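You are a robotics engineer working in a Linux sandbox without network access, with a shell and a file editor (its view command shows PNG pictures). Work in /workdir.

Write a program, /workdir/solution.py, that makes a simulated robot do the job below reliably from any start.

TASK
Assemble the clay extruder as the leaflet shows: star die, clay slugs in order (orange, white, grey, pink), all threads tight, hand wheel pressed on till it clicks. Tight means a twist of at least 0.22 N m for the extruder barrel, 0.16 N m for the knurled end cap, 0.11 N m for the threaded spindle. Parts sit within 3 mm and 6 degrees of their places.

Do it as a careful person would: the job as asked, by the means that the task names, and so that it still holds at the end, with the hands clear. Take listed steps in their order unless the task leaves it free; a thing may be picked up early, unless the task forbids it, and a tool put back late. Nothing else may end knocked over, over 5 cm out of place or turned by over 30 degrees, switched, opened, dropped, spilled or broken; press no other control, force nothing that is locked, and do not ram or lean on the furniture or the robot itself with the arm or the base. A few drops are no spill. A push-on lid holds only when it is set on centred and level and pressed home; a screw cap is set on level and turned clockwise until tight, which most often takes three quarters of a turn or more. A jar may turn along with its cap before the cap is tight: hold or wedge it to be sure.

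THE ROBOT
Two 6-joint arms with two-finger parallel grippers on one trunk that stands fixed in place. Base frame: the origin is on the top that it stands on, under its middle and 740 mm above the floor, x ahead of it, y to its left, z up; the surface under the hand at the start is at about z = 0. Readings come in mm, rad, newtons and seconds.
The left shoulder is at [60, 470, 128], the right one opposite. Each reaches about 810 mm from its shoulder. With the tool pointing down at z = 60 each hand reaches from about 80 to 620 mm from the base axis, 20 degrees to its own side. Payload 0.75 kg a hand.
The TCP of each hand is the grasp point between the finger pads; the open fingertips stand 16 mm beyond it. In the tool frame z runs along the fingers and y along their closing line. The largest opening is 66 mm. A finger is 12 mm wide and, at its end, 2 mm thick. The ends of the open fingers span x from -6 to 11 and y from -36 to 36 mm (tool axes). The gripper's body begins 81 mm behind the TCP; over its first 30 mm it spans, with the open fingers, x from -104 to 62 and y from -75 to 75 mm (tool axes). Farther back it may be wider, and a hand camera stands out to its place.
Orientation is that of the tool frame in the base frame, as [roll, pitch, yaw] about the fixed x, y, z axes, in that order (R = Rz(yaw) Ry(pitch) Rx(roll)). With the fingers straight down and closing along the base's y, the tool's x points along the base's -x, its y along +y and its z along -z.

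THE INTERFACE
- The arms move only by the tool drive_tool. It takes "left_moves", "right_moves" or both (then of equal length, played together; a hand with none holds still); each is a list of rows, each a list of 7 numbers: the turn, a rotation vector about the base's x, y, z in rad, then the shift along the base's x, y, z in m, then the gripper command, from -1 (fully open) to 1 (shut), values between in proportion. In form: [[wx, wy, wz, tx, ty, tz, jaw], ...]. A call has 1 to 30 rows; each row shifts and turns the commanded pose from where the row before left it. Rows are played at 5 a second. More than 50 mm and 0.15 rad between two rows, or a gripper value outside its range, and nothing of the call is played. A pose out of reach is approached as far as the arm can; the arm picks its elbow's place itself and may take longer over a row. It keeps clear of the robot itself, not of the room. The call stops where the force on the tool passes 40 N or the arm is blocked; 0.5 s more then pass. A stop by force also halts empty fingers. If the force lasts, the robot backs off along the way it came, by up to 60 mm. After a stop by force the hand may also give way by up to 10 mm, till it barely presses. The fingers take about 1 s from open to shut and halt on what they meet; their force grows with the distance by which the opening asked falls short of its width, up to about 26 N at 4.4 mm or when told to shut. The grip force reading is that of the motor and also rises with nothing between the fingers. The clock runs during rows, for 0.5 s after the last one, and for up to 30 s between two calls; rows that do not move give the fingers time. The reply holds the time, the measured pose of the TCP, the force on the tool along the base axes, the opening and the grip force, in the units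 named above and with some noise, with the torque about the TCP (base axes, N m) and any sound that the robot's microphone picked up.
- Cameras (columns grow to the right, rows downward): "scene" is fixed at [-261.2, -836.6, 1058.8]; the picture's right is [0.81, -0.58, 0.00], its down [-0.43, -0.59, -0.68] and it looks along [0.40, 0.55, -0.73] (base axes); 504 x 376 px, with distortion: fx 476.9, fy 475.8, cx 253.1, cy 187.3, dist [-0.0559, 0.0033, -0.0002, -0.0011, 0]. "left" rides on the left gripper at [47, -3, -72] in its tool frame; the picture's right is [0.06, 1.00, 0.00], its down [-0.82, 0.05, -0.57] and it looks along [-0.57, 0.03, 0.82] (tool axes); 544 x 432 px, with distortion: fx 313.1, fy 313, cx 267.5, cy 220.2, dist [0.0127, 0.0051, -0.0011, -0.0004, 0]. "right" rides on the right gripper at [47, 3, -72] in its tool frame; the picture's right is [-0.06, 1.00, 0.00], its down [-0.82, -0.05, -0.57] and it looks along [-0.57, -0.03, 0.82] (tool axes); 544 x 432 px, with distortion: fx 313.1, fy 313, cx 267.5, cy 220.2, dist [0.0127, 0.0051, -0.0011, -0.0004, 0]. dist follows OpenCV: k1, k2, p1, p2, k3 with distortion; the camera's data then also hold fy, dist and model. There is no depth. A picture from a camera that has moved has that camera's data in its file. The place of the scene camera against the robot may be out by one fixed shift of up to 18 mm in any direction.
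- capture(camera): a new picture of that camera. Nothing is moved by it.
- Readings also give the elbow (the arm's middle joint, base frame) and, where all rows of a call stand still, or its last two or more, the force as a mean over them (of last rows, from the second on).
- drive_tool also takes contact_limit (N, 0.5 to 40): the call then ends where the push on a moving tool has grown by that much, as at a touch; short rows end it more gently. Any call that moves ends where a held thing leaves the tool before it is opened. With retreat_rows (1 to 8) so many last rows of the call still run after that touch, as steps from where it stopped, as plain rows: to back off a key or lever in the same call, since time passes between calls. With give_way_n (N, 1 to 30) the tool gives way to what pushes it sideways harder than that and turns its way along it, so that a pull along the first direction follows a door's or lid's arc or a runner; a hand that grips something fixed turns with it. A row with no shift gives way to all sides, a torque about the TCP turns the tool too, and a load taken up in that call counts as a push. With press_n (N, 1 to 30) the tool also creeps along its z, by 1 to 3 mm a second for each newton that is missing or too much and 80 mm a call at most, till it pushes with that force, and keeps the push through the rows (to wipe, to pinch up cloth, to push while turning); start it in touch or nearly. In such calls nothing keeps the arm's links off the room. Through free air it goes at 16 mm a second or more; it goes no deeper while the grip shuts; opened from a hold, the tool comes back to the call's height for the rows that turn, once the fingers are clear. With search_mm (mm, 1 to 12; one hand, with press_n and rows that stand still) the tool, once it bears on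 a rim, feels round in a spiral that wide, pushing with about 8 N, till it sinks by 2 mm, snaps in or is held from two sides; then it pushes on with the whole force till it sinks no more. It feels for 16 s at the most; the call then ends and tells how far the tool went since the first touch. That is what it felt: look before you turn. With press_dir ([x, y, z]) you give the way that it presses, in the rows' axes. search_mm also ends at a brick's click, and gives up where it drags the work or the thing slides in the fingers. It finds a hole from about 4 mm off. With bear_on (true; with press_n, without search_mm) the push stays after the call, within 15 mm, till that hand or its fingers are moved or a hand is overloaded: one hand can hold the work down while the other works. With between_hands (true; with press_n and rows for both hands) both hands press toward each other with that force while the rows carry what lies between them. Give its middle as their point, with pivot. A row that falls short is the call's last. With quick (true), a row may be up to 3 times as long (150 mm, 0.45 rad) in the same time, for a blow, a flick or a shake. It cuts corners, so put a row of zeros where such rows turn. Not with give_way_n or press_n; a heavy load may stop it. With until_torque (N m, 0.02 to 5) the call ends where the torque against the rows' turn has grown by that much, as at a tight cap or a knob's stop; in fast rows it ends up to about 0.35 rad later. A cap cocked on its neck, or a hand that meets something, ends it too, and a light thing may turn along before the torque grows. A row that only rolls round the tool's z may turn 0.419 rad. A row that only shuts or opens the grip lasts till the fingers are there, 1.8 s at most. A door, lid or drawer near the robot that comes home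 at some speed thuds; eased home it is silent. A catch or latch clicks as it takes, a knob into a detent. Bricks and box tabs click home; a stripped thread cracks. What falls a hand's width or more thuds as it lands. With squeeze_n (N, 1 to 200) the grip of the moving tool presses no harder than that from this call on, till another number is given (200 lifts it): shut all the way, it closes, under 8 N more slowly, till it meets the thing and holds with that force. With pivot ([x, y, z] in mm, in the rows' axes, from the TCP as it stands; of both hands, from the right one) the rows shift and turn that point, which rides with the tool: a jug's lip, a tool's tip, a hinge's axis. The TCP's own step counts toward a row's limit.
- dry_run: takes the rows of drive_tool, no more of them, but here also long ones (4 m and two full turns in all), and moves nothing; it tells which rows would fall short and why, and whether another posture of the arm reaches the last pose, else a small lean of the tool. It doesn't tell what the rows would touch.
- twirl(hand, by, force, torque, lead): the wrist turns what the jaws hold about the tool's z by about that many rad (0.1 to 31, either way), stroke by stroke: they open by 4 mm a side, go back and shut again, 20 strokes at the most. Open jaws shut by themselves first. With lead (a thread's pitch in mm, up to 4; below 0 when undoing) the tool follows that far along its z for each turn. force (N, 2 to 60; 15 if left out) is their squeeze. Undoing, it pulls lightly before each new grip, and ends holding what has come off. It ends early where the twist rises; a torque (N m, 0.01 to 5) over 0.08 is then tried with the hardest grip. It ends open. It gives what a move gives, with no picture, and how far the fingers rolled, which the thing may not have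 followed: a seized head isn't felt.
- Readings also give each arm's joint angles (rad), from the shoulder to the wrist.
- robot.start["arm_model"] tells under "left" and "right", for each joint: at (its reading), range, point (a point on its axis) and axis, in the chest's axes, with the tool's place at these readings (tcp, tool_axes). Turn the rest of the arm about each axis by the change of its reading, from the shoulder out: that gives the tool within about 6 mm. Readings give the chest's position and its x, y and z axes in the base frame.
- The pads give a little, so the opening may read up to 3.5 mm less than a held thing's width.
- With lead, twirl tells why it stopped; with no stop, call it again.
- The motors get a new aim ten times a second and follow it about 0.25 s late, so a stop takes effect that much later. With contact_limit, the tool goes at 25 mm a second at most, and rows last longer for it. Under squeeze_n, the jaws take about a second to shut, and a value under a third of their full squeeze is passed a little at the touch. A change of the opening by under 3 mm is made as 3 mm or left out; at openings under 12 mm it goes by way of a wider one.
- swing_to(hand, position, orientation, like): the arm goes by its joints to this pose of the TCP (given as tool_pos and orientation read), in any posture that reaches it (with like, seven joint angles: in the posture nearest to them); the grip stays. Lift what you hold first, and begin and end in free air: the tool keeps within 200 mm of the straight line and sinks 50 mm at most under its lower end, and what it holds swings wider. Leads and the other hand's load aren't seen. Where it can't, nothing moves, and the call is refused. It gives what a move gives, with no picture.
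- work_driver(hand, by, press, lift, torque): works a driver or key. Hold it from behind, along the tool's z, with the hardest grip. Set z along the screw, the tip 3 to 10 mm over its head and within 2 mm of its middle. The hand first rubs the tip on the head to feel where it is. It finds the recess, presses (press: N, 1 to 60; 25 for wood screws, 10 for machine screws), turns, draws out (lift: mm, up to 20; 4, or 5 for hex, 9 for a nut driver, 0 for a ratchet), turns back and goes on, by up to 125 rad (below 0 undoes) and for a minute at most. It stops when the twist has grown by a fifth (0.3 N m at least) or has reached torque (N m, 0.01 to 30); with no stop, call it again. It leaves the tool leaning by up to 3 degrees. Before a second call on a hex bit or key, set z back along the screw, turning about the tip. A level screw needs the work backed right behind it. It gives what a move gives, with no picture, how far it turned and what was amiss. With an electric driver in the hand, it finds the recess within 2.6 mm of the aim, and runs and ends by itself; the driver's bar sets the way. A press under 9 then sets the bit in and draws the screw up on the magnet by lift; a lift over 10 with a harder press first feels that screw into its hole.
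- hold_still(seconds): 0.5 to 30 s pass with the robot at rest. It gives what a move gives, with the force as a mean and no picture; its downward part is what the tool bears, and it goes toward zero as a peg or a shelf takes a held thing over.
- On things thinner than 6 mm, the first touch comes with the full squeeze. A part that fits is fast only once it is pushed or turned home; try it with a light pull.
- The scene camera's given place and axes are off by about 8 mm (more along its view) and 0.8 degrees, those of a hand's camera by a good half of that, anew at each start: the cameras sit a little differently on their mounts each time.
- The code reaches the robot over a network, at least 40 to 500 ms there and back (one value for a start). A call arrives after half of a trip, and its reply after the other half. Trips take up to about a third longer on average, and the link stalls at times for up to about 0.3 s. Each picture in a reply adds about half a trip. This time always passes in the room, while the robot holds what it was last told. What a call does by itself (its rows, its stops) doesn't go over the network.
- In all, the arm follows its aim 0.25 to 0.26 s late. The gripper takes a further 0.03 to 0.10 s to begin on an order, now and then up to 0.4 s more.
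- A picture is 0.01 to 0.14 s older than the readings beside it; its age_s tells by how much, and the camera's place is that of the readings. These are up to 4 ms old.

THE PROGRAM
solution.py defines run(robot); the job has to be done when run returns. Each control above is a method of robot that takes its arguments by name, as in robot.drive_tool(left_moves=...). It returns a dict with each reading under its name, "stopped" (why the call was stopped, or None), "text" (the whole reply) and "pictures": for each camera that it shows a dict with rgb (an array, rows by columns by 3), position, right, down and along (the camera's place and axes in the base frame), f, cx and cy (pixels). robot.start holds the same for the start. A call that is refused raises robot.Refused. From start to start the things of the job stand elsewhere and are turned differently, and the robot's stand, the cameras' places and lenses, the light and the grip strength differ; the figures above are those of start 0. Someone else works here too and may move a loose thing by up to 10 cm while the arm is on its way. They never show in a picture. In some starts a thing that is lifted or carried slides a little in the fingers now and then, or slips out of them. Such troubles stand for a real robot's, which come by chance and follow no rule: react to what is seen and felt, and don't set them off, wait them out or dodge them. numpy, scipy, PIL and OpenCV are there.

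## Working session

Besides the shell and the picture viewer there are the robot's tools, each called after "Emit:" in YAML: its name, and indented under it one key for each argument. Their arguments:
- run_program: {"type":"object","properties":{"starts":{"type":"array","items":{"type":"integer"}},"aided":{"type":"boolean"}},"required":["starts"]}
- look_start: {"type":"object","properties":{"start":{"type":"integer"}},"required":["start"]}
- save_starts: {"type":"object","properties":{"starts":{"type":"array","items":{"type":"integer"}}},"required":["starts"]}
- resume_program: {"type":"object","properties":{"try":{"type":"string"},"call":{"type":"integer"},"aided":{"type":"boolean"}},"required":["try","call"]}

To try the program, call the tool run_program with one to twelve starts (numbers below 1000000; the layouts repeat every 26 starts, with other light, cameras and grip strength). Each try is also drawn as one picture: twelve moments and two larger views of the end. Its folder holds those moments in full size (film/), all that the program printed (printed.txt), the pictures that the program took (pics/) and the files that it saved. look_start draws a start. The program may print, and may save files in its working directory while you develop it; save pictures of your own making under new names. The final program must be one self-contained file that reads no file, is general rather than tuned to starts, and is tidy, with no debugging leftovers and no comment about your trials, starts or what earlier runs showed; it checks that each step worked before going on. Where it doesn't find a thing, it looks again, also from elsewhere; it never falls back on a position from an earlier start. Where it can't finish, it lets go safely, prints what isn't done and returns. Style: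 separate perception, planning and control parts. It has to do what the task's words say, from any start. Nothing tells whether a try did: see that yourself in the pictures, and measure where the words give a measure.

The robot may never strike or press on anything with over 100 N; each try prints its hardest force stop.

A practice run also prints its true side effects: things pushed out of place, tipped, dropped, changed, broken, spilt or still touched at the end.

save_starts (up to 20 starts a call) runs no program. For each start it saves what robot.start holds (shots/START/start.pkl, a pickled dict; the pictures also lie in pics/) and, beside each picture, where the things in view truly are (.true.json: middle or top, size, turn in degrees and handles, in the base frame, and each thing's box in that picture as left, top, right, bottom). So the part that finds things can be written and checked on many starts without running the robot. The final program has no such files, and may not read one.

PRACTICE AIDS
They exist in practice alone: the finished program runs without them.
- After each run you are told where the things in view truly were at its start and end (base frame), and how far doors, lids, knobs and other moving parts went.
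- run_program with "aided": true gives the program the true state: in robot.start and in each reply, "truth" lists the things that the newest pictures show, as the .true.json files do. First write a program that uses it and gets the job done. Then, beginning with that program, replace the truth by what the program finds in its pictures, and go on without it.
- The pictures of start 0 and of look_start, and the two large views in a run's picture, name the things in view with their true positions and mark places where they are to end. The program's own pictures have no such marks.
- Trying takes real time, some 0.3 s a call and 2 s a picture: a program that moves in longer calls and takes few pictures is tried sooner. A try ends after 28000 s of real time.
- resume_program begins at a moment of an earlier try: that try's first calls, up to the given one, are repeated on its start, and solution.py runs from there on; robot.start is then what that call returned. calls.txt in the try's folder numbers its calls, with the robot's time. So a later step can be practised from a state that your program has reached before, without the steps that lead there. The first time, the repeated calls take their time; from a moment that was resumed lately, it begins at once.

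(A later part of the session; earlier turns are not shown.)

```bash
cd /workdir/dev && python3 build.py dev && cat src/80_job.py src/90_assembly.py
```

```text
# ======================================================================================
# Control: finding, taking and setting down
# ======================================================================================

# Where each hand looks at the table from: azimuth, radius, height, turn and lean.
SURVEY = [(0, 300, 250, 30, -15), (20, 300, 250, -30, -15), (20, 360, 250, 60, -30), (40, 420, 250, 60, -15),
          (40, 470, 250, 60, 0), (70, 300, 250, 30, -15), (70, 240, 250, 0, -15), (60, 360, 250, -60, -30)]


class Handling:
    """Both arms at work among the things on the table."""

    def __init__(self, robot):
        self.robot = robot  #DEV
        self.arms = {side: Arm(robot, side) for side in SIDES}
        self.fitter = self.arms["right"]
        self.scene = Scene()
        self.surveys = 0
        self.just_found = None  # a thing that was looked for from close by and not touched since

    @property
    def kins(self):
        return [arm.kin for arm in self.arms.values()]

    def arm_of(self, kin):
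        return next(arm for arm in self.arms.values() if arm.kin is kin)

    @staticmethod
    def spheres(arm):
        hand = hand_spheres(max(arm.opening, (1 - arm.jaw) * FULL_OPENING / 2))
        return np.vstack([hand, load_spheres(arm.load, arm.held)]) if arm.load else hand

    def route(self, arm, T, rest):
        for _ in range(3):
            arm.follow(plan_route(self.scene, arm.kin, arm.joints, arm.posture(T), self.spheres(arm)), rest=rest)
            if np.linalg.norm((arm.tool - T)[:3, 3]) < 25:
                return
            L('  SHORT', P(T), rd(arm))  #DEV
        raise Trouble(f"the {arm.side} hand does not get to where it is sent")

    def park(self, arm):
        T = arm.kin.around_shoulder(-5 * DEG, 260, 270)
        if np.linalg.norm(arm.tool[:3, 3] - T[:3, 3]) > 40:
            self.route(arm, T, 0)

    def travel(self, arm, T, rest=2):
        """Takes a hand through free air to a pose, with the other one out of the way."""
        for other in self.arms.values():
            if other is not arm:
                self.park(other)
        self.route(arm, T, rest)

    def views_from(self, arm, poses):
        arm.set_jaw(FULL_OPENING)
        views = []
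        for T in poses:
            if arm.kin.reaches(T) and min(self.scene.room(arm.kin, arm.posture(T), self.spheres(arm))) > 15:
                self.travel(arm, T)
                views.append(arm.look())
        return views

    def survey(self):
        """Pictures of the whole table, from other places each time."""
        swing = (0, 10, -10)[self.surveys % 3]
        self.surveys += 1
        return [view for arm in self.arms.values() for view in self.views_from(arm, [
            arm.kin.around_shoulder((azimuth + swing) * DEG, radius, height, (turn - 2 * swing) * DEG, lean * DEG)
            for azimuth, radius, height, turn, lean in SURVEY])]

    def get_bearings(self):
        """Calibrates the arms and finds all the things."""
        scene = self.scene = Scene()
        for arm in self.arms.values():
            arm.kin.forget_calibration()
        views = self.survey()
        keep_views(self, views, 'survey')  #DEV
        scene.poses["board"] = find_board(calibrate(views), views)
        leaflet = find_leaflet(views)
        if leaflet is not None:
            scene.poses["leaflet"] = leaflet
        self.look_for(scene.loose(), views)
        self.fitter = min(self.arms.values(), key=lambda arm: arm.kin.bearing(scene.middle("block"))[1])

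    def look_for(self, names, views):
        """Finds things in some views; for those that are missing it looks over the table again."""
        scene = self.scene
        for surveys_left in (2, 1, 0):
            find_things(scene, views, names)
            report(self, names)  #DEV
            if len(views) > 5:
                scene.clutter = find_clutter(scene, views)
            names = [name for name in names if name not in scene.poses and name != "square die"]
            if not names or not surveys_left:
                break
            if len(views) > 5:
                scene.ruled_out = []
            views = self.survey()
            keep_views(self, views, 'again')  #DEV
        if set(names) - set(PARTS):
            raise Trouble(f"the {' and the '.join(names)} cannot be seen")

    def look_near(self, name):
        """Looks for a thing about the place where it was last seen."""
        point = self.scene.middle(name)
        arm = min(self.arms.values(), key=lambda a: a.kin.bearing(point)[1])
        views = self.views_from(arm, list(outlooks(self.scene, arm.kin, point)))
        keep_views(self, views, 'near')  #DEV
        self.look_for([name], views)
        self.just_found = name

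    def close_look(self, arm, name, T):
        """A thing's pose as the hand sees it from just before it; None if it was elsewhere and had to be found anew."""
        view = arm.look()
        seen, quality = refine(self.scene, name, T, [view], 4, known=True)
        L('hover', name, arm.side, P(arm.tool), 'seen', P(seen), 'moved', (seen - T)[:3, 3], 'q %.2f' % quality, tr(self, name))  #DEV
        show(view, [(SHAPES[name], seen)], 'hover_' + name)  #DEV
        trusted, self.just_found = self.just_found == name, None
        if quality > 0.3:
            return seen
        if trusted and quality > 0.12:
            return T
        if trusted:
            self.scene.ruled_out.append((name, self.scene.middle(name)))
        self.look_near(name)
        return None

    def pick(self, name, grasp):
        """Takes a part and lifts it clear; False if it does not lie as the grasp was planned."""
        arm, scene, part = self.arm_of(grasp.kin), self.scene, PARTS[name]
        arm.set_jaw(grasp.opening)
        self.travel(arm, backed_off(grasp.tool, HOVER))
        planned = grasp.tool @ grasp.held
        T = self.close_look(arm, name, planned)
        if T is None:
            return False
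        scene.poses[name] = T = pose(T[:3, 3], turn_onto(planned[:3, 2], T[:3, 2]) @ planned[:3, :3])
        tool = T @ inverse(grasp.held)
        if np.linalg.norm((tool - grasp.tool)[:3, 3]) > 7 or angle_between(tool[:3, 2], grasp.tool[:3, 2]) > 8 * DEG:
            return False
        arm.glide(backed_off(tool, 12))
        arm.settle(tool, within=1.0)
        held = inverse(arm.tool) @ T
        arm.grip(0, squeeze_n=part.squeeze)
        L('  gripped', arm.opening, arm.reply[arm.side + '_grasp_force'], 'held', P(held), tr(self, name))  #DEV
        if abs(arm.opening + 0.8 - width_in_pads(name, held)) > 3:
            if arm.opening < 5:
                scene.ruled_out.append((name, scene.middle(name)))
            raise Trouble(f"the fingers closed to {arm.opening:.0f} mm, which is not the width of the {name}")
        view = self.lift(arm, name, held)
        if name == "holder":
            arm.held = inverse(view.tool) @ turn_to_corners(view.tool @ arm.held, [view])
            L('  hex yaw %.1f' % (np.degrees(yaw_of(arm.carried)) % 60), tr(self, name))  #DEV
        return True

    def lift(self, arm, name, held):
        """Lifts a gripped part clear, and returns a view of it in the fingers."""
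        height = 75 if stands_in_block(self.scene, name) else 45
        arm.load, arm.held = name, held
        self.scene.remove(name)
        arm.rise(height)
        return self.check_hold(arm)

    @staticmethod
    def check_hold(arm):
        """Measures how the part sits in the fingers, and returns the view."""
        view = arm.look()
        arm.held, support = fit_held(arm.load, arm.held, view)
        L('  in hand', P(arm.held), arm.held[:3, 2], '%.2f' % support, 'opening', arm.opening, 'at', P(arm.carried), tr(arm, arm.load))  #DEV
        show(view, [(SHAPES[arm.load], view.tool @ arm.held)], 'held_' + arm.load)  #DEV
        return view

    def release(self, arm, back=35):
        name, arm.load = arm.load, None
        self.scene.poses[name] = arm.tool @ arm.held
        arm.grip(opening_for(name))
        if back:
            arm.glide(backed_off(arm.tool, back))

    def aim(self, arm, base, turns):
        """Looks at a base from beside it: the pose, in one of some turns, that stands the held part on it."""
        scene, name = self.scene, arm.load
        place = plan_release(scene, arm.kin, name, arm.held, [pose(scene.top(base), R) for R in turns], [base])
        if place is None:
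            raise Trouble(f"the hand cannot bring the {name} to the {base}")
        self.travel(arm, plan_side_look(scene, arm.kin, place @ inverse(arm.held), self.spheres(arm)))
        view = self.check_hold(arm)
        load = [(SHAPES[name], view.tool @ arm.held)]
        T, support = fit_mounted(scene, base, view, (3, 3, 1, 0, 0, 2 * (base not in PARTS)), load)
        L('  aim', base, P(T), 'moved', (T - scene.poses[base])[:3, 3], '%.2f' % support, tr(self, base))  #DEV
        show(view, load + [(SHAPES[base], T)], 'aim_' + name)  #DEV
        if support < 0.2:
            raise Trouble(f"the {base} is not where it was")
        scene.move(base, T)
        return pose(apply(T, height_of(base) * UP), place[:3, :3])

    def lower(self, arm, place, height):
        """Brings the held part to some height over a place, with a last look at its hold on the way."""
        arm.glide(shifted(place, 12 * UP) @ inverse(arm.held), rest=1)
        self.check_hold(arm)
        arm.settle(shifted(place, height * UP) @ inverse(arm.held), way=UP)
        L('  lowered', rd(arm))  #DEV

    def set_down(self, arm, attitudes=ATTITUDES):
        """Puts the held part where the fitting arm can go on with it, in the first attitude that can be done."""
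        scene, name = self.scene, arm.load
        for attitude in attitudes:
            place = plan_place(scene, arm.kin, name, arm.held, self.fitter.kin, attitude)
            if place is not None:
                break
        else:
            raise Trouble(f"there is no free place to set the {name} down")
        L('set down', name, attitude, P(place), P(place @ inverse(arm.held)))  #DEV
        if name == "spindle" and attitude == "standing":
            self.lower(arm, self.aim(arm, "block", [place[:3, :3]]), 3)
            arm.press(3)
            L('  pressed', P(arm.carried), rd(arm))  #DEV
            if arm.carried[2, 3] > place[2, 3] + 8:
                raise Trouble("the spindle does not go into the block")
            place = pose([*scene.poses["block"][:2, 3], place[2, 3]], place[:3, :3])
        else:
            self.travel(arm, shifted(place, 30 * UP) @ inverse(arm.held))
            self.check_hold(arm)
            arm.glide(shifted(place, 10 * UP) @ inverse(arm.held))
            arm.settle(shifted(place, 0.7 * UP) @ inverse(arm.held), within=2.0, way=UP)
            place = shifted(place, (arm.carried - place)[:3, 3] * [1, 1, 0])
        self.release(arm)
        if attitude == "leaning":
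            place = resting(name, apply(place, height_of(name) / 3 * UP), np.eye(3), scene.level(place[:3, 3]))
        scene.poses[name] = place

    def relay(self, name):
        """Moves a part to a better place."""
        grasp = plan_relay(self.scene, self.kins, self.fitter.kin, name)
        L('relay', name, 'tool', P(grasp.tool), 'held', P(grasp.held), grasp.opening)  #DEV
        if self.pick(name, grasp):
            self.set_down(self.arm_of(grasp.kin))

    def fetch(self, name):
        """Gets a part into the fitting hand, held squarely from above."""
        for _ in range(8):
            if name not in self.scene.poses:
                raise Trouble(f"the {name} cannot be seen")
            grasp = ready_grasp(self.scene, self.fitter.kin, name)
            if grasp is None:
                self.relay(name)
            elif self.pick(name, grasp):
                if held_squarely(name, self.fitter.held):
                    return
                self.set_down(self.fitter)
        raise Trouble(f"the {name} could not be taken squarely")

    def let_go(self, attitudes=ATTITUDES):
        """Sets down what is held and takes the hands clear."""
        for arm in sorted(self.arms.values(), key=lambda arm: arm.tool[2, 3]):
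            if not arm.load:
                arm.grip(max(arm.opening + 16, 30) if arm.opening > 5 else 0)
            if min(self.scene.room(arm.kin, arm.joints, self.spheres(arm))) < 15:
                arm.rise(55)
            if arm.load:
                self.check_hold(arm)
                self.set_down(arm, attitudes)
            self.park(arm)


# ======================================================================================
# Control: the steps of the leaflet
# ======================================================================================

STROKE = 2.5  # the wrist rolls from minus this to this for each stroke on a thread
TRIES = 8


class Assembly(Handling):
    grey_below = 0.03  # a pale slug that is darker than this in the hand is the grey one

    def place_stand(self):
        """Slides the stand to where the fitting arm gets upright over it, after clearing its way."""
        scene = self.scene
        for _ in range(16):
            start = scene.poses["stand"][:3, 3]
            if can_build(scene, self.fitter.kin, start):
                scene.reserved = np.array([[*start[:2], 95]])
                return
            goal, in_way = plan_slide(scene, self.fitter.kin)
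            L('slide', start, goal, in_way)  #DEV
            scene.reserved = np.c_[np.linspace(start, goal, 8)[:, :2], np.full(8, 95)]
            if in_way:
                self.relay(in_way[0])
            else:
                self.push_stand(goal)
        raise Trouble("the stand could not be brought within reach")

    def push_stand(self, goal):
        scene = self.scene
        kin, tool, way = plan_push(scene, self.kins, goal)
        arm = self.arm_of(kin)
        arm.set_jaw(0)
        self.travel(arm, shifted(tool, HOVER * UP))
        seen = self.close_look(arm, "stand", scene.poses["stand"])
        if seen is None:
            return
        tool = shifted(tool, (seen - scene.poses["stand"])[:3, 3])
        scene.move("stand", seen)
        arm.glide(shifted(tool, 22 * UP))
        arm.settle(shifted(tool, 12 * UP), within=2.0)
        arm.glide(tool)
        end, start, way = shifted(tool, way + POCKET_PLAY * unit(way)), arm.tool[:3, 3], unit(way)
        for _ in range(int(np.linalg.norm(end[:3, 3] - start) / 20) + 2):
            left = (end - arm.tool)[:3, 3] @ way
            if left < 10:
                break
            step = shifted(end, -max(0.0, left - 30) * way + (arm.tool - end)[2, 3] * UP)
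            arm.glide(step, pace=8.0, press_n=4, press_dir=[0, 0, -1])
            L('  push', left, rd(arm), np.degrees(arm.tool[:2, 2]))  #DEV
        gone = (arm.tool[:3, 3] - start) @ way
        arm.still(10, press_n=1, press_dir=way.tolist())
        L('  eased', rd(arm), np.degrees(arm.tool[:2, 2]))  #DEV
        scene.move("stand", shifted(seen, max(0.0, gone - POCKET_PLAY) * way))
        over = shifted(pose(arm.tool[:3, 3], tool[:3, :3]), 50 * UP)
        for _ in range(2):
            arm.glide(over)
            L('  out', rd(arm), np.degrees(arm.tool[:2, 2]))  #DEV
        self.look_near("stand")
        self.just_found = None

    def offer(self, name, height):
        """Fetches a part and holds it at some height over the top of its base."""
        arm, base = self.fitter, PARTS[name].base
        spins = yaw_of(self.scene.poses["stand"]) + (30 + 60 * np.arange(6)) * DEG if name == "holder" else SPINS
        for _ in range(4):
            self.fetch(name)
            place = self.aim(arm, base, [rot_z(spin) for spin in spins])
            if name == "white slug":
                self.make_sure_of_white()
            if arm.load == name and held_squarely(name, arm.held):
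                return self.lower(arm, place, height)
            L('SLID', name)  #DEV
            self.set_down(arm)
        raise Trouble(f"the {name} keeps sliding in the fingers")

    def make_sure_of_white(self):
        """Swaps the names of the pale slugs if the one that was taken for white proves grey in the open light."""
        arm, scene = self.fitter, self.scene
        shade = shade_in_hand(arm.carried, arm.look())
        L('  shade %.2f' % shade)  #DEV
        if shade < self.grey_below and "grey slug" in scene.poses:
            self.grey_below = shade - 0.03
            scene.poses["white slug"], arm.load = scene.remove("grey slug"), "grey slug"

    def come_down(self, point, opening, turn=0.0):
        """Brings the fingertips down to a point of the extruder's axis."""
        arm = self.fitter
        tool = pose(point, pointing_down(arm.kin.bearing(point)[0] + turn)) @ pose([-PAD_X * (not opening), 0, -FINGERTIP])
        arm.set_jaw(opening)
        self.travel(arm, shifted(tool, 45 * UP))
        arm.glide(shifted(tool, 12 * UP))
        arm.settle(tool, within=0.8)

    def height_over_seat(self, name):
        return self.fitter.carried[2, 3] - self.scene.seat(name)[2, 3]

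    def gauge(self, name):
        """Measures in a picture how far a part of the extruder stands above its seat."""
        scene, view = self.scene, self.fitter.look()
        T, support = fit_mounted(scene, name, view, (1.5, 1.5, 2.5, 0, 0, 0))
        L('  gauge', name, (T - scene.seat(name))[:3, 3], 'was %.1f' % scene.assembled[name], '%.2f' % support, tr(self, name))  #DEV
        show(view, [(SHAPES[name], T)], 'gauge_' + name)  #DEV
        if support > 0.2:
            scene.mount(name, T[2, 3] - scene.seat(name)[2, 3])
        return scene.assembled[name]

    def seat_holder(self):
        """Lowers the holder's hexagon into the stand, turning it on the rim until it drops."""
        arm = self.fitter
        self.offer("holder", 2)
        arm.press(4)
        for _ in range(32):
            L('  holder', self.height_over_seat('holder'), rd(arm))  #DEV
            if self.height_over_seat("holder") < 13:
                break
            arm.turn(0.039, 0.02, rest=2, press_n=4)
        else:
            raise Trouble("the holder does not go into the stand")
        self.release(arm, 40)
        self.scene.mount("holder")
        arm.still(2)
        if self.gauge("holder") > 2.5:
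            raise Trouble("the holder has stuck above its seat")
        self.scene.mount("holder")

    def peek(self, name):
        """Looks down a part's tube and tells whether the part lies at its seat."""
        arm, scene = self.fitter, self.scene
        self.travel(arm, plan_peek(scene, arm.kin, scene.top(PARTS[name].base), self.spheres(arm)))
        view = arm.look()
        L('  peek', name, tr(self, name))  #DEV
        show(view, [(SHAPES[name], scene.seat(name))], 'peek_' + name)  #DEV
        above = height_in_tube(scene, name, view)
        return above is not None and -11 < above < 8

    def pull_out(self, name):
        """Closes the fingers over a tube's mouth and lifts out a part that has caught there; tells whether one has."""
        arm = self.fitter
        self.come_down(self.scene.top(PARTS[name].base) + 2.5 * UP, opening_for(name), (90, 0, 45)[self.surveys % 3] * DEG)
        arm.grip(0, squeeze_n=PARTS[name].squeeze)
        L('NUDGE', name, arm.opening, tr(self, name))  #DEV
        if arm.opening > PARTS[name].width - 8:
            self.scene.poses[name] = arm.tool @ hold_from_above(name, 0.0)
            self.lift(arm, name, hold_from_above(name, 0.0))
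            return True
        caught = arm.opening > 5
        arm.grip(opening_for(name))
        arm.rise(25)
        return caught

    def put_in_mouth(self, name):
        """Holds a part in the mouth of its tube. The die and the piston are eased past the chamfer, on which they would tip."""
        arm = self.fitter
        self.offer(name, -2.5 if name in SLUGS else 1)
        if name == "piston":
            arm.glide(shifted(arm.tool, (FINGERTIP + 2.5 - arm.held[2, 3]) * UP), pace=2.0, rest=1)
            L('  piston in by', (self.scene.top("barrel") - arm.carried[:3, 3]), rd(arm))  #DEV
        if name == "star die":
            arm.press(2)
            L('  die in by', (self.scene.top("holder") - arm.carried[:3, 3])[2], rd(arm))  #DEV
            if arm.carried[2, 3] > self.scene.top("holder")[2] - 1.5:
                raise Trouble("the star die does not go into the holder")

    def drop_in(self, name):
        """Lets the die, a slug or the piston slide down into its tube; one that was lost may be in there already."""
        scene, offered, tube = self.scene, name in self.scene.poses, PARTS[name].base
        if offered:
            self.put_in_mouth(name)
            self.release(self.fitter, 25)
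            scene.remove(name)
        if self.peek(name):
            return scene.mount(name)
        if self.pull_out(name):
            raise Trouble(f"the {name} has caught in the mouth of the {tube}")
        if self.peek(name):
            return scene.mount(name)
        if offered:
            self.look_for([name], self.survey())
        if name in scene.poses or not offered:
            raise Trouble(f"the {name} is not in the {tube}")
        print(f"The {name} went into the {tube}, but is not seen to lie flat at its seat.")
        scene.mount(name)

    def start_thread(self, name):
        """Sets a threaded part on the start of its thread."""
        arm, thread = self.fitter, THREADS[name]
        self.offer(name, 2)
        arm.press(4)
        L('  rests', self.height_over_seat(name), rd(arm))  #DEV
        if self.height_over_seat(name) > thread.travel + 0.5:  # it may bear on the rim
            arm.still(2, search_mm=4, press_n=4, press_dir=[0, 0, -1])
            self.check_hold(arm)
            L('  SEARCHED', self.height_over_seat(name), rd(arm))  #DEV
        if self.height_over_seat(name) > thread.travel + 0.8:
            raise Trouble(f"the {name} does not reach its thread")
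        above = min(thread.travel, max(0.0, self.height_over_seat(name) + 1.5))
        if name == "spindle":  # it would tip before its thread has caught
            above -= (STROKE - arm.joints[5]) * thread.pitch / (2 * np.pi)
            arm.turn(STROKE - arm.joints[5], 0.14)
        self.release(arm, 0)
        self.scene.mount(name, above)

    def take_thread(self, name):
        """Winds the open hand back and closes it on the extruder's axis; tells how far the part has yet to go."""
        arm, scene = self.fitter, self.scene
        arm.grip(opening_for(name))
        arm.roll(-STROKE)
        above = self.gauge(name)
        axes = turn_onto(arm.tool[:3, 2], -UP) @ arm.tool[:3, :3]
        arm.settle(pose(shifted(scene.poses[name], (FINGERTIP + PARTS[name].tips) * UP)[:3, 3], axes), within=0.8)
        arm.grip(0, squeeze_n=15)
        if arm.opening < PARTS[name].width - 5:
            scene.remove(name)
            raise Trouble(f"the {name} is not on the {PARTS[name].base}")
        return above

    def tighten(self, name, friction):
        """Twists a seated part with the hardest grip until it is firm or the fingers slip; tells the twist that it took."""
        arm, twists, most = self.fitter, [], 0.0
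        arm.grip(0, squeeze_n=200)
        while len(twists) < 24 and most < THREADS[name].firm:
            arm.roll(arm.joints[5] + 0.035, rest=2)
            twists.append(arm.twist - friction)
            most = max(most, np.median([0, 0, *twists][-3:]))
        L('  twists', np.array(twists), 'friction %.2f most %.2f' % (friction, most), tr(self, name))  #DEV
        return most

    def run_down(self, name):
        """Turns a part down its thread, stroke by stroke, until it is tight; False if it only spins at its seat."""
        arm, scene, thread = self.fitter, self.scene, THREADS[name]
        frictions, stiff, idle = [], False, 0
        for _ in range(14):
            above = self.take_thread(name)
            if stiff and above > 2.5:
                raise Trouble(f"the {name} jams {above:.0f} mm above its seat")
            if stiff and self.tighten(name, np.median(frictions or 0.07)) > 1.05 * thread.tight:
                return True
            start = arm.joints[5]
            stiff = arm.roll(STROKE, 0.3, until_torque=0.09)
            L('  stroke', arm.joints[5] - start, stiff, rd(arm))  #DEV
            scene.mount(name, max(0.0, above - (arm.joints[5] - start) * thread.pitch / (2 * np.pi)))
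            frictions += [] if stiff else [arm.twist]
            idle += above < 2 and not stiff
            if idle == 3:
                return False
        raise Trouble(f"the {name} does not get tight")

    def turn_over(self, name):
        """Takes off a part whose thread does not catch. Only one of the barrel's like ends does: it is the other."""
        arm, scene = self.fitter, self.scene
        if PARTS[name].either_way_up:
            scene.poses[name], scene.ends_known[name] = upended(name, scene.poses[name]), -UP
        L('TURN OVER', name, tr(self, name))  #DEV
        arm.grip(0, squeeze_n=PARTS[name].squeeze)
        self.lift(arm, name, inverse(arm.tool) @ scene.poses[name])
        self.set_down(arm)

    def screw_in(self, name):
        """Screws a part tight. One that was lost may have fallen into its place."""
        arm, scene = self.fitter, self.scene
        if name not in scene.poses:
            scene.mount(name, THREADS[name].travel / 2)
        for _ in range(3):
            if name in scene.assembled:
                self.come_down(scene.poses[name][:3, 3] + (PARTS[name].tips + 3) * UP, opening_for(name))
            else:
                self.start_thread(name)
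            if self.run_down(name):
                scene.mount(name)
                arm.grip(opening_for(name))
                return arm.glide(backed_off(arm.tool, 45))
            self.turn_over(name)
        raise Trouble(f"the thread of the {name} does not catch")

    def press_level(self, force):
        """Presses straight down and takes out the lean that the load gives the hand."""
        arm = self.fitter
        level = pose(arm.tool[:3, 3], turn_onto(arm.tool[:3, 2], -UP) @ arm.tool[:3, :3])
        arm.play(np.linspace(0, arm.posture(level) - arm.joints, 3)[1:], 5, press_n=force, press_dir=[0, 0, -1])
        L('  press', force, arm.tool[2, 3] - FINGERTIP - self.scene.top('wheel')[2], rd(arm), arm.reply.get('heard'))  #DEV

    def snap_on_wheel(self):
        """Sets the wheel on the spindle and presses on its hub until it clicks. One that was lost may sit there."""
        arm, scene = self.fitter, self.scene
        if "wheel" in scene.poses and "wheel" not in scene.assembled:
            self.offer("wheel", 2)
            arm.press(3)
            if self.height_over_seat("wheel") > 6:
                raise Trouble("the wheel does not go over the spindle's end")
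            self.release(arm, 45)
        scene.mount("wheel")
        self.come_down(scene.top("wheel") + 4 * UP, 0)
        arm.press(3, most=9)
        L('  on hub', arm.tool[2, 3] - FINGERTIP - scene.top('wheel')[2], rd(arm), tr(self, 'wheel'))  #DEV
        if arm.tool[2, 3] - FINGERTIP < scene.top("wheel")[2] - 4:
            scene.remove("wheel")
            raise Trouble("the wheel is not on the spindle")
        for force in range(9, 31, 3):
            self.press_level(force)
            clicked = any(word in str(arm.reply.get("heard")) for word in ("snap", "click"))
            if clicked:
                break
        for easing in (*range(force - 5, 2, -5), 1):
            self.press_level(easing)
        arm.glide(shifted(arm.tool, 45 * UP))
        if not clicked:
            raise Trouble("the wheel did not click")

    def steps(self):
        """What is to be done, in order: the words for it and the means."""
        yield "find the parts", self.get_bearings
        yield "bring the stand within reach", self.place_stand
        yield "seat the die holder", self.seat_holder
        for name in list(PARTS)[1:-1]:
            if name in THREADS:
                yield f"screw the {name} tight", partial(self.screw_in, name)
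            else:
                yield f"put the {name} in", partial(self.drop_in, name)
        yield "press the hand wheel on", self.snap_on_wheel

    def recover(self):
        """Frees the hands and looks where the loose things are now."""
        self.let_go()
        if "board" in self.scene.poses:
            views = self.survey()
            keep_views(self, views, 'recover')  #DEV
            self.look_for(self.scene.loose(), views)

    def attempt(self, words, step, failures):
        """Does a step, and tries it again after trouble; tells whether it was done."""
        for number in range(TRIES):
            try:
                if number:
                    self.recover()
                step()
                return True
            except failures as trouble:
                print(f"Trouble with '{words}': {trouble}")
                L('TROUBLE', words, trouble, traceback.format_exc() if not isinstance(trouble, Trouble) else '')  #DEV
        return False


def run(robot):
    robot = Spy(robot)  #DEV
    job, failures = Assembly(robot), (Trouble, robot.Refused)
    job = dev_job(job)  #DEV
    steps = list(job.steps())
    steps = steps[job.done:]  #DEV
    while steps and job.attempt(*steps[0], failures):
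        dev_done(job, steps[0][0])  #DEV
        del steps[0]
    for attitudes in (ATTITUDES, ATTITUDES[2:]):
        try:
            job.let_go(attitudes)
            break
        except failures as trouble:
            print(f"Trouble with taking the hands clear: {trouble}")
    dev_end(job)  #DEV
    print("Not done: " + "; ".join(words for words, _ in steps) if steps else "The extruder is assembled.")
```

Emit:
run_program:
  starts: [61,62,63,64,65,66,67,68,69,70,71,72]

```text
start 61: the program ran to its end; ended at 1306 s after 566 calls; force stops 0; side effects: none; picture: runs/052_start61/film.png
truly, at the start (base frame, mm): cast extruder stand middle [301.0, 0.0, 31.0], turned -90.0 degrees; six-sided die holder middle [241.0, 160.0, 27.0], turned -90.0 degrees; star die middle [191.0, 222.0, 14.0], turned 146.0 degrees; orange clay slug middle [118.0, -206.0, 8.0], turned -11.0 degrees; white clay slug middle [214.0, -141.0, 17.0], turned -158.0 degrees; grey clay slug middle [197.0, -365.0, 17.0], turned 50.0 degrees; pink clay slug middle [291.0, -160.0, 17.0], turned -90.0 degrees; extruder barrel middle [429.0, -23.0, 26.0], turned -172.0 degrees; knurled end cap middle [424.0, -112.0, 21.0], turned 123.0 degrees; threaded spindle middle [362.0, -374.0, 20.0], turned -156.0 degrees; hand wheel middle [453.0, 295.0, 19.0], turned -167.0 degrees; spindle block middle [391.0, -270.0, 32.0], turned -90.0 degrees; extruder ware board middle [321.0, 0.0, 5.0], turned -90.0 degrees; clay extruder leaflet middle [598.0, 9.0, 133.0], turned -91.0 degrees; sealed red paint pot middle [616.0, -427.0, 31.0], turned -78.0 degrees; sealed green paint pot middle [641.0, -347.0, 31.0], turned -78.0 degrees
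truly, at the end (base frame, mm): cast extruder stand middle [318.0, -134.0, 31.0], turned -86.0 degrees; six-sided die holder middle [318.0, -134.0, 55.0], turned -147.0 degrees; extruder barrel middle [318.0, -134.0, 110.0], turned -122.0 degrees; knurled end cap middle [318.0, -134.0, 159.0], turned 130.0 degrees; threaded spindle middle [318.0, -134.0, 200.0], turned -26.0 degrees; hand wheel middle [318.0, -134.0, 252.0], turned 118.0 degrees; square die middle [241.0, 324.0, 14.0], turned -90.0 degrees; spindle block middle [389.0, -272.0, 32.0], turned -90.0 degrees; sealed red paint pot middle [616.0, -427.0, 31.0], turned -78.0 degrees; terracotta pinch bowl middle [616.0, 503.0, 26.0], turned -90.0 degrees
The extruder is assembled.

start 62: the program ran to its end; ended at 1367 s after 602 calls; force stops 0; side effects: none; picture: runs/052_start62/film.png
truly, at the start (base frame, mm): cast extruder stand middle [351.0, 0.0, 31.0], turned -90.0 degrees; six-sided die holder middle [291.0, 160.0, 27.0], turned -90.0 degrees; star die middle [244.0, 239.0, 14.0], turned -124.0 degrees; orange clay slug middle [298.0, 104.0, 17.0], turned -145.0 degrees; white clay slug middle [246.0, -398.0, 17.0], turned -12.0 degrees; grey clay slug middle [198.0, -104.0, 13.0], turned -115.0 degrees; pink clay slug middle [382.0, 177.0, 17.0], turned 17.0 degrees; extruder piston middle [359.0, -230.0, 18.0], turned -63.0 degrees; extruder barrel middle [465.0, 18.0, 26.0], turned 103.0 degrees; knurled end cap middle [486.0, -75.0, 21.0], turned 43.0 degrees; threaded spindle middle [533.0, -277.0, 16.0], turned 59.0 degrees; hand wheel middle [454.0, 295.0, 19.0], turned -99.0 degrees; extruder ware board middle [371.0, 0.0, 5.0], turned -90.0 degrees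; spindle block middle [441.0, -270.0, 32.0], turned -90.0 degrees; square die middle [291.0, 325.0, 14.0], turned -90.0 degrees; clay extruder leaflet middle [644.0, 0.0, 133.0], turned -90.0 degrees
truly, at the end (base frame, mm): cast extruder stand middle [292.0, -135.0, 31.0], turned -89.0 degrees; six-sided die holder middle [292.0, -135.0, 55.0], turned -90.0 degrees; extruder barrel middle [292.0, -135.0, 110.0], turned 26.0 degrees; knurled end cap middle [292.0, -135.0, 159.0], turned 54.0 degrees; threaded spindle middle [292.0, -135.0, 200.0], turned -2.0 degrees; hand wheel middle [292.0, -135.0, 252.0], turned -170.0 degrees; square die middle [290.0, 324.0, 14.0], turned -90.0 degrees; spindle block middle [440.0, -272.0, 32.0], turned -90.0 degrees; terracotta pinch bowl middle [666.0, 503.0, 26.0], turned -90.0 degrees
The extruder is assembled.

start 63: the program ran to its end; ended at 2071 s after 893 calls; force stops 0; side effects: none; picture: runs/052_start63/film.png
truly, at the start (base frame, mm): cast extruder stand middle [345.0, 63.0, 31.0], turned 0.0 degrees; six-sided die holder middle [291.0, 160.0, 27.0], turned -90.0 degrees; star die middle [216.0, 66.0, 14.0], turned 172.0 degrees; orange clay slug middle [275.0, -274.0, 17.0], turned -27.0 degrees; white clay slug middle [320.0, -159.0, 17.0], turned 124.0 degrees; grey clay slug middle [199.0, 17.0, 14.0], turned -29.0 degrees; pink clay slug middle [471.0, -183.0, 17.0], turned -27.0 degrees; extruder piston middle [346.0, -340.0, 18.0], turned 117.0 degrees; extruder barrel middle [469.0, -16.0, 26.0], turned -176.0 degrees; knurled end cap middle [473.0, -107.0, 21.0], turned 101.0 degrees; threaded spindle middle [450.0, -353.0, 20.0], turned -34.0 degrees; hand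 wheel middle [406.0, 337.0, 19.0], turned -126.0 degrees; extruder ware board middle [371.0, 0.0, 5.0], turned -90.0 degrees; spindle block middle [441.0, -270.0, 32.0], turned -90.0 degrees; square die middle [291.0, 325.0, 14.0], turned -90.0 degrees; clay extruder leaflet middle [644.0, 0.0, 133.0], turned -90.0 degrees
truly, at the end (base frame, mm): cast extruder stand middle [299.0, -156.0, 31.0], turned 17.0 degrees; grey clay slug middle [197.0, 16.0, 13.0], turned -26.0 degrees; pink clay slug middle [492.0, -196.0, 17.0], turned -27.0 degrees; extruder piston middle [346.0, -342.0, 18.0], turned 117.0 degrees; extruder barrel middle [299.0, -156.0, 110.0], turned 60.0 degrees; knurled end cap middle [474.0, -108.0, 21.0], turned 103.0 degrees; threaded spindle middle [450.0, -355.0, 20.0], turned -13.0 degrees; hand wheel middle [405.0, 335.0, 19.0], turned -126.0 degrees; square die middle [290.0, 323.0, 14.0], turned -90.0 degrees; spindle block middle [440.0, -273.0, 32.0], turned -91.0 degrees; sealed red paint pot middle [666.0, -427.0, 31.0], turned -78.0 degrees; terracotta pinch bowl middle [666.0, 503.0, 26.0], turned -90.0 degrees
Trouble with 'seat the die holder': the fingers closed to 0 mm, which is not the width of the holder
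Trouble with 'seat the die holder': the holder slipped out of the right hand
Trouble with 'screw the barrel tight': the barrel slipped out of the right hand
Trouble with 'screw the barrel tight': the barrel slipped out of the right hand
Trouble with 'screw the barrel tight': the barrel slipped out of the right hand
Trouble with 'put the grey slug in': no hand can take the grey slug where it lies
Trouble with 'put the grey slug in': no hand can take the grey slug where it lies
Trouble with 'put the grey slug in': no hand can take the grey slug where it lies
Trouble with 'put the grey slug in': no hand can take the grey slug where it lies
Trouble with 'put the grey slug in': no hand can take the grey slug where it lies
Not done: put the grey slug in; put the pink slug in; put the piston in; screw the cap tight; screw the spindle tight; press the hand wheel on

start 64: the program ran to its end; ended at 1455 s after 724 calls; force stops 0; side effects: none; picture: runs/052_start64/film.png
truly, at the start (base frame, mm): cast extruder stand middle [374.0, 8.0, 31.0], turned 30.0 degrees; six-sided die holder middle [150.0, 159.0, 18.0], turned 39.0 degrees; star die middle [138.0, -20.0, 5.0], turned -66.0 degrees; orange clay slug middle [219.0, -316.0, 17.0], turned 22.0 degrees; white clay slug middle [320.0, -278.0, 17.0], turned 172.0 degrees; grey clay slug middle [285.0, -122.0, 17.0], turned -148.0 degrees; pink clay slug middle [433.0, -151.0, 17.0], turned 153.0 degrees; extruder piston middle [332.0, -211.0, 18.0], turned -19.0 degrees; extruder barrel middle [507.0, 80.0, 26.0], turned -154.0 degrees; knurled end cap middle [480.0, 179.0, 21.0], turned 6.0 degrees; threaded spindle middle [390.0, -363.0, 20.0], turned -54.0 degrees; hand wheel middle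 [394.0, 277.0, 19.0], turned 28.0 degrees; spindle block middle [441.0, -270.0, 32.0], turned -90.0 degrees; extruder ware board middle [371.0, 0.0, 5.0], turned -90.0 degrees; square die middle [291.0, 325.0, 14.0], turned -90.0 degrees; clay extruder leaflet middle [650.0, -23.0, 133.0], turned -90.0 degrees
truly, at the end (base frame, mm): cast extruder stand middle [314.0, -124.0, 31.0], turned 29.0 degrees; six-sided die holder middle [314.0, -124.0, 55.0], turned 27.0 degrees; extruder barrel middle [314.0, -124.0, 110.0], turned -28.0 degrees; knurled end cap middle [314.0, -124.0, 159.0], turned -43.0 degrees; threaded spindle middle [314.0, -124.0, 200.0], turned -105.0 degrees; hand wheel middle [314.0, -124.0, 252.0], turned -31.0 degrees; square die middle [290.0, 323.0, 14.0], turned -90.0 degrees; spindle block middle [439.0, -274.0, 32.0], turned -90.0 degrees; sealed red paint pot middle [666.0, -427.0, 31.0], turned -78.0 degrees; terracotta pinch bowl middle [666.0, 503.0, 26.0], turned -90.0 degrees
Trouble with 'screw the cap tight': the cap slipped out of the right hand
Trouble with 'screw the spindle tight': the spindle slipped out of the right hand
The extruder is assembled.

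start 65: the program ran to its end; ended at 1773 s after 806 calls; force stops 0; side effects: none; picture: runs/052_start65/film.png
truly, at the start (base frame, mm): cast extruder stand middle [351.0, -50.0, 31.0], turned -90.0 degrees; six-sided die holder middle [291.0, 110.0, 27.0], turned -90.0 degrees; star die middle [159.0, 7.0, 5.0], turned -93.0 degrees; orange clay slug middle [112.0, -353.0, 8.0], turned -92.0 degrees; white clay slug middle [262.0, -233.0, 17.0], turned -166.0 degrees; grey clay slug middle [185.0, -338.0, 8.0], turned 99.0 degrees; pink clay slug middle [499.0, -116.0, 17.0], turned 25.0 degrees; extruder piston middle [356.0, -323.0, 18.0], turned 25.0 degrees; extruder barrel middle [471.0, -51.0, 26.0], turned -91.0 degrees; knurled end cap middle [433.0, -176.0, 21.0], turned 22.0 degrees; threaded spindle middle [508.0, -288.0, 20.0], turned -103.0 degrees; extruder ware board middle [371.0, -50.0, 5.0], turned -90.0 degrees; spindle block middle [441.0, -320.0, 32.0], turned -90.0 degrees; square die middle [291.0, 275.0, 14.0], turned -90.0 degrees; clay extruder leaflet middle [644.0, -50.0, 133.0], turned -90.0 degrees; sealed green paint pot middle [691.0, -397.0, 31.0], turned -78.0 degrees
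truly, at the end (base frame, mm): cast extruder stand middle [276.0, -132.0, 31.0], turned -88.0 degrees; six-sided die holder middle [276.0, -132.0, 55.0], turned 30.0 degrees; extruder barrel middle [276.0, -132.0, 110.0], turned 122.0 degrees; knurled end cap middle [276.0, -132.0, 159.0], turned 43.0 degrees; threaded spindle middle [276.0, -132.0, 200.0], turned -9.0 degrees; hand wheel middle [276.0, -132.0, 252.0], turned -101.0 degrees; spindle block middle [436.0, -323.0, 32.0], turned -90.0 degrees; square die middle [290.0, 274.0, 14.0], turned -90.0 degrees; terracotta pinch bowl middle [666.0, 453.0, 26.0], turned -90.0 degrees
Trouble with 'seat the die holder': the holder slipped out of the left hand
Trouble with 'seat the die holder': the holder slipped out of the right hand
The extruder is assembled.

start 66: the program ran to its end; ended at 1340 s after 654 calls; force stops 0; side effects: none; picture: runs/052_start66/film.png
truly, at the start (base frame, mm): cast extruder stand middle [351.0, 0.0, 31.0], turned -90.0 degrees; six-sided die holder middle [291.0, 160.0, 27.0], turned -90.0 degrees; star die middle [196.0, 269.0, 10.0], turned -61.0 degrees; orange clay slug middle [286.0, -104.0, 17.0], turned 11.0 degrees; white clay slug middle [148.0, -184.0, 8.0], turned -65.0 degrees; grey clay slug middle [274.0, -321.0, 17.0], turned 18.0 degrees; pink clay slug middle [442.0, -30.0, 17.0], turned 73.0 degrees; extruder piston middle [352.0, -299.0, 18.0], turned -170.0 degrees; extruder barrel middle [482.0, 154.0, 26.0], turned 80.0 degrees; knurled end cap middle [500.0, -127.0, 21.0], turned 51.0 degrees; threaded spindle middle [375.0, -397.0, 20.0], turned -119.0 degrees; hand wheel middle [449.0, 326.0, 19.0], turned 26.0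 degrees; spindle block middle [441.0, -270.0, 32.0], turned -90.0 degrees; extruder ware board middle [371.0, 0.0, 5.0], turned -90.0 degrees; clay extruder leaflet middle [644.0, 0.0, 133.0], turned -90.0 degrees; sealed green paint pot middle [691.0, -347.0, 31.0], turned -78.0 degrees
truly, at the end (base frame, mm): cast extruder stand middle [281.0, -137.0, 31.0], turned -92.0 degrees; six-sided die holder middle [281.0, -137.0, 55.0], turned -154.0 degrees; extruder barrel middle [281.0, -137.0, 110.0], turned -104.0 degrees; knurled end cap middle [281.0, -137.0, 159.0], turned 47.0 degrees; hand wheel middle [281.0, -137.0, 252.0], turned -46.0 degrees; square die middle [290.0, 324.0, 14.0], turned -90.0 degrees; spindle block middle [439.0, -272.0, 32.0], turned -90.0 degrees; sealed red paint pot middle [666.0, -427.0, 31.0], turned -78.0 degrees; terracotta pinch bowl middle [666.0, 503.0, 26.0], turned -90.0 degrees
The extruder is assembled.

start 67: the program ran to its end; ended at 1357 s after 612 calls; force stops 0; side effects: none; picture: runs/052_start67/film.png
truly, at the start (base frame, mm): cast extruder stand middle [362.0, 61.0, 31.0], turned -1.0 degrees; six-sided die holder middle [291.0, 160.0, 27.0], turned -90.0 degrees; star die middle [224.0, 249.0, 14.0], turned 101.0 degrees; orange clay slug middle [242.0, -70.0, 17.0], turned -5.0 degrees; white clay slug middle [216.0, -314.0, 17.0], turned 26.0 degrees; grey clay slug middle [297.0, -249.0, 17.0], turned -45.0 degrees; pink clay slug middle [344.0, -169.0, 17.0], turned 31.0 degrees; extruder piston middle [350.0, -392.0, 18.0], turned -151.0 degrees; extruder barrel middle [456.0, -80.0, 26.0], turned 177.0 degrees; knurled end cap middle [409.0, -171.0, 21.0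], turned -39.0 degrees; threaded spindle middle [379.0, -319.0, 20.0], turned -67.0 degrees; hand wheel middle [408.0, 359.0, 19.0], turned -160.0 degrees; extruder ware board middle [371.0, 0.0, 5.0], turned -90.0 degrees; spindle block middle [441.0, -270.0, 32.0], turned -90.0 degrees; clay extruder leaflet middle [645.0, 28.0, 133.0], turned -90.0 degrees; square die middle [291.0, 325.0, 14.0], turned -90.0 degrees
truly, at the end (base frame, mm): cast extruder stand middle [288.0, -141.0, 31.0], turned 10.0 degrees; knurled end cap middle [288.0, -141.0, 159.0], turned -26.0 degrees; threaded spindle middle [288.0, -141.0, 200.0], turned 121.0 degrees; hand wheel middle [288.0, -141.0, 252.0], turned 128.0 degrees; square die middle [290.0, 323.0, 14.0], turned -90.0 degrees; spindle block middle [440.0, -273.0, 32.0], turned -90.0 degrees; sealed red paint pot middle [666.0, -427.0, 31.0], turned -78.0 degrees; terracotta pinch bowl middle [666.0, 503.0, 26.0], turned -90.0 degrees
Trouble with 'screw the barrel tight': the barrel slipped out of the right hand
The extruder is assembled.

start 68: the program ran to its end; ended at 1688 s after 825 calls; force stops 0; side effects: none; picture: runs/052_start68/film.png
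truly, at the start (base frame, mm): cast extruder stand middle [355.0, 166.0, 31.0], turned 174.0 degrees; six-sided die holder middle [133.0, 183.0, 18.0], turned -95.0 degrees; star die middle [241.0, 61.0, 14.0], turned -16.0 degrees; orange clay slug middle [240.0, -135.0, 17.0], turned -72.0 degrees; white clay slug middle [320.0, -321.0, 17.0], turned -126.0 degrees; grey clay slug middle [124.0, -27.0, 8.0], turned 121.0 degrees; pink clay slug middle [461.0, -84.0, 17.0], turned 35.0 degrees; extruder piston middle [356.0, -254.0, 18.0], turned -155.0 degrees; extruder barrel middle [470.0, 142.0, 26.0], turned 137.0 degrees; knurled end cap middle [362.0, -169.0, 21.0], turned 50.0 degrees; threaded spindle middle [487.0, -358.0, 20.0], turned -47.0 degrees; hand wheel middle [360.0, 332.0, 19.0], turned -52.0 degrees; spindle block middle [441.0, -270.0, 32.0], turned -90.0 degrees; extruder ware board middle [371.0, 0.0, 5.0], turned -90.0 degrees; square die middle [291.0, 325.0, 14.0], turned -90.0 degrees; clay extruder leaflet middle [644.0, 0.0, 133.0], turned -90.0 degrees
truly, at the end (base frame, mm): cast extruder stand middle [299.0, -153.0, 31.0], turned -178.0 degrees; six-sided die holder middle [299.0, -153.0, 55.0], turned -119.0 degrees; extruder barrel middle [299.0, -153.0, 110.0], turned -6.0 degrees; knurled end cap middle [299.0, -153.0, 159.0], turned 103.0 degrees; threaded spindle middle [299.0, -153.0, 200.0], turned -14.0 degrees; hand wheel middle [299.0, -153.0, 252.0], turned -123.0 degrees; square die middle [291.0, 323.0, 14.0], turned -90.0 degrees; spindle block middle [439.0, -274.0, 32.0], turned -90.0 degrees; terracotta pinch bowl middle [666.0, 503.0, 26.0], turned -90.0 degrees
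Trouble with 'screw the barrel tight': the barrel is not on the holder
The extruder is assembled.

start 69: the program ran to its end; ended at 1164 s after 585 calls; force stops 0; side effects: none; picture: runs/052_start69/film.png
truly, at the start (base frame, mm): cast extruder stand middle [351.0, 0.0, 31.0], turned -90.0 degrees; six-sided die holder middle [291.0, 160.0, 27.0], turned -90.0 degrees; star die middle [151.0, 34.0, 5.0], turned 121.0 degrees; orange clay slug middle [322.0, -344.0, 17.0], turned 155.0 degrees; white clay slug middle [215.0, -265.0, 17.0], turned -10.0 degrees; grey clay slug middle [222.0, -20.0, 17.0], turned 139.0 degrees; pink clay slug middle [464.0, -134.0, 17.0], turned -139.0 degrees; extruder piston middle [328.0, -281.0, 18.0], turned -25.0 degrees; extruder barrel middle [451.0, 105.0, 26.0], turned 174.0 degrees; knurled end cap middle [458.0, -14.0, 21.0], turned -139.0 degrees; threaded spindle middle [437.0, -372.0, 20.0], turned -158.0 degrees; hand wheel middle [485.0, 225.0, 19.0], turned -58.0 degrees; extruder ware board middle [371.0, 0.0, 5.0], turned -90.0 degrees; spindle block middle [441.0, -270.0, 32.0], turned -90.0 degrees; clay extruder leaflet middle [648.0, 26.0, 133.0], turned -89.0 degrees
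truly, at the end (base frame, mm): cast extruder stand middle [311.0, -148.0, 31.0], turned -91.0 degrees; six-sided die holder middle [311.0, -148.0, 55.0], turned -93.0 degrees; extruder barrel middle [311.0, -148.0, 110.0], turned -158.0 degrees; knurled end cap middle [311.0, -148.0, 159.0], turned -145.0 degrees; threaded spindle middle [311.0, -148.0, 200.0], turned -33.0 degrees; hand wheel middle [311.0, -148.0, 252.0], turned -133.0 degrees; square die middle [290.0, 324.0, 14.0], turned -90.0 degrees; spindle block middle [440.0, -271.0, 32.0], turned -90.0 degrees; sealed red paint pot middle [666.0, -427.0, 31.0], turned -78.0 degrees
The extruder is assembled.

start 70: the program ran to its end; ended at 1402 s after 639 calls; force stops 0; side effects: none; picture: runs/052_start70/film.png
truly, at the start (base frame, mm): cast extruder stand middle [356.0, -40.0, 31.0], turned 84.0 degrees; six-sided die holder middle [288.0, 83.0, 27.0], turned -88.0 degrees; star die middle [228.0, 189.0, 14.0], turned -80.0 degrees; orange clay slug middle [205.0, 52.0, 17.0], turned -169.0 degrees; white clay slug middle [263.0, -268.0, 17.0], turned -86.0 degrees; grey clay slug middle [311.0, -369.0, 17.0], turned -58.0 degrees; pink clay slug middle [378.0, -251.0, 17.0], turned -48.0 degrees; extruder piston middle [357.0, -444.0, 18.0], turned -2.0 degrees; extruder barrel middle [503.0, 3.0, 26.0], turned 114.0 degrees; knurled end cap middle [346.0, -184.0, 21.0], turned 167.0 degrees; threaded spindle middle [416.0, -438.0, 20.0], turned 101.0 degrees; hand wheel middle [431.0, 222.0, 19.0], turned 24.0 degrees; spindle block middle [449.0, -343.0, 32.0], turned -88.0 degrees; extruder ware board middle [372.0, -75.0, 5.0], turned -88.0 degrees; square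 die middle [283.0, 248.0, 14.0], turned -88.0 degrees; clay extruder leaflet middle [644.0, -50.0, 133.0], turned -90.0 degrees
truly, at the end (base frame, mm): cast extruder stand middle [304.0, -154.0, 31.0], turned 78.0 degrees; six-sided die holder middle [304.0, -154.0, 55.0], turned -164.0 degrees; extruder barrel middle [304.0, -154.0, 110.0], turned -19.0 degrees; knurled end cap middle [304.0, -154.0, 159.0], turned 177.0 degrees; threaded spindle middle [304.0, -154.0, 200.0], turned 118.0 degrees; hand wheel middle [304.0, -154.0, 252.0], turned -48.0 degrees; spindle block middle [447.0, -345.0, 32.0], turned -88.0 degrees; square die middle [283.0, 247.0, 14.0], turned -88.0 degrees; sealed red paint pot middle [666.0, -477.0, 31.0], turned -78.0 degrees
The extruder is assembled.

start 71: the program ran to its end; ended at 1414 s after 650 calls; force stops 0; side effects: none; picture: runs/052_start71/film.png
truly, at the start (base frame, mm): cast extruder stand middle [351.0, 0.0, 31.0], turned -90.0 degrees; six-sided die holder middle [291.0, 160.0, 27.0], turned -90.0 degrees; star die middle [149.0, -61.0, 5.0], turned -64.0 degrees; orange clay slug middle [182.0, -160.0, 8.0], turned -42.0 degrees; white clay slug middle [242.0, -192.0, 17.0], turned 10.0 degrees; grey clay slug middle [259.0, -271.0, 17.0], turned 93.0 degrees; pink clay slug middle [485.0, 18.0, 17.0], turned -159.0 degrees; extruder piston middle [340.0, -120.0, 18.0], turned -92.0 degrees; extruder barrel middle [392.0, 145.0, 26.0], turned 152.0 degrees; knurled end cap middle [486.0, 140.0, 21.0], turned 0.0 degrees; threaded spindle middle [400.0, -379.0, 20.0], turned 141.0 degrees; hand wheel middle [440.0, 341.0, 19.0], turned 139.0 degrees; extruder ware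 board middle [371.0, 0.0, 5.0], turned -90.0 degrees; spindle block middle [441.0, -270.0, 32.0], turned -90.0 degrees; square die middle [291.0, 325.0, 14.0], turned -90.0 degrees; clay extruder leaflet middle [644.0, 0.0, 133.0], turned -90.0 degrees
truly, at the end (base frame, mm): cast extruder stand middle [269.0, -92.0, 31.0], turned -91.0 degrees; six-sided die holder middle [269.0, -92.0, 55.0], turned -152.0 degrees; extruder barrel middle [269.0, -92.0, 110.0], turned -179.0 degrees; knurled end cap middle [269.0, -92.0, 159.0], turned -74.0 degrees; threaded spindle middle [269.0, -92.0, 200.0], turned -17.0 degrees; hand wheel middle [269.0, -92.0, 252.0], turned 56.0 degrees; square die middle [290.0, 323.0, 14.0], turned -90.0 degrees; spindle block middle [439.0, -273.0, 32.0], turned -90.0 degrees; sealed red paint pot middle [666.0, -427.0, 31.0], turned -78.0 degrees
The extruder is assembled.

start 72: the program ran to its end; ended at 1694 s after 731 calls; force stops 0; side effects: none; picture: runs/052_start72/film.png
truly, at the start (base frame, mm): cast extruder stand middle [351.0, 0.0, 31.0], turned -90.0 degrees; six-sided die holder middle [291.0, 160.0, 27.0], turned -90.0 degrees; star die middle [241.0, -21.0, 14.0], turned -28.0 degrees; orange clay slug middle [236.0, -91.0, 17.0], turned -71.0 degrees; white clay slug middle [113.0, -98.0, 8.0], turned 99.0 degrees; grey clay slug middle [319.0, -161.0, 17.0], turned -105.0 degrees; pink clay slug middle [392.0, 112.0, 17.0], turned 178.0 degrees; extruder piston middle [339.0, -403.0, 18.0], turned -12.0 degrees; extruder barrel middle [497.0, 8.0, 26.0], turned 16.0 degrees; knurled end cap middle [503.0, -158.0, 21.0], turned -20.0 degrees; threaded spindle middle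 [567.0, -228.0, 14.0], turned -122.0 degrees; hand wheel middle [493.0, 231.0, 19.0], turned 8.0 degrees; extruder ware board middle [371.0, 0.0, 5.0], turned -90.0 degrees; spindle block middle [441.0, -270.0, 32.0], turned -90.0 degrees; square die middle [291.0, 325.0, 14.0], turned -90.0 degrees; clay extruder leaflet middle [644.0, 0.0, 133.0], turned -90.0 degrees
truly, at the end (base frame, mm): cast extruder stand middle [337.0, -135.0, 31.0], turned -92.0 degrees; six-sided die holder middle [337.0, -135.0, 55.0], turned -153.0 degrees; extruder barrel middle [337.0, -135.0, 110.0], turned 6.0 degrees; knurled end cap middle [337.0, -135.0, 159.0], turned 22.0 degrees; threaded spindle middle [337.0, -135.0, 200.0], turned 36.0 degrees; hand wheel middle [337.0, -135.0, 252.0], turned -78.0 degrees; spindle block middle [438.0, -273.0, 32.0], turned -90.0 degrees; sealed red paint pot middle [666.0, -427.0, 31.0], turned -78.0 degrees; terracotta pinch bowl middle [666.0, 503.0, 26.0], turned -90.0 degrees
Trouble with 'screw the barrel tight': the barrel slipped out of the left hand
Trouble with 'put the grey slug in': the grey slug slipped out of the right hand
The extruder is assembled.
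```

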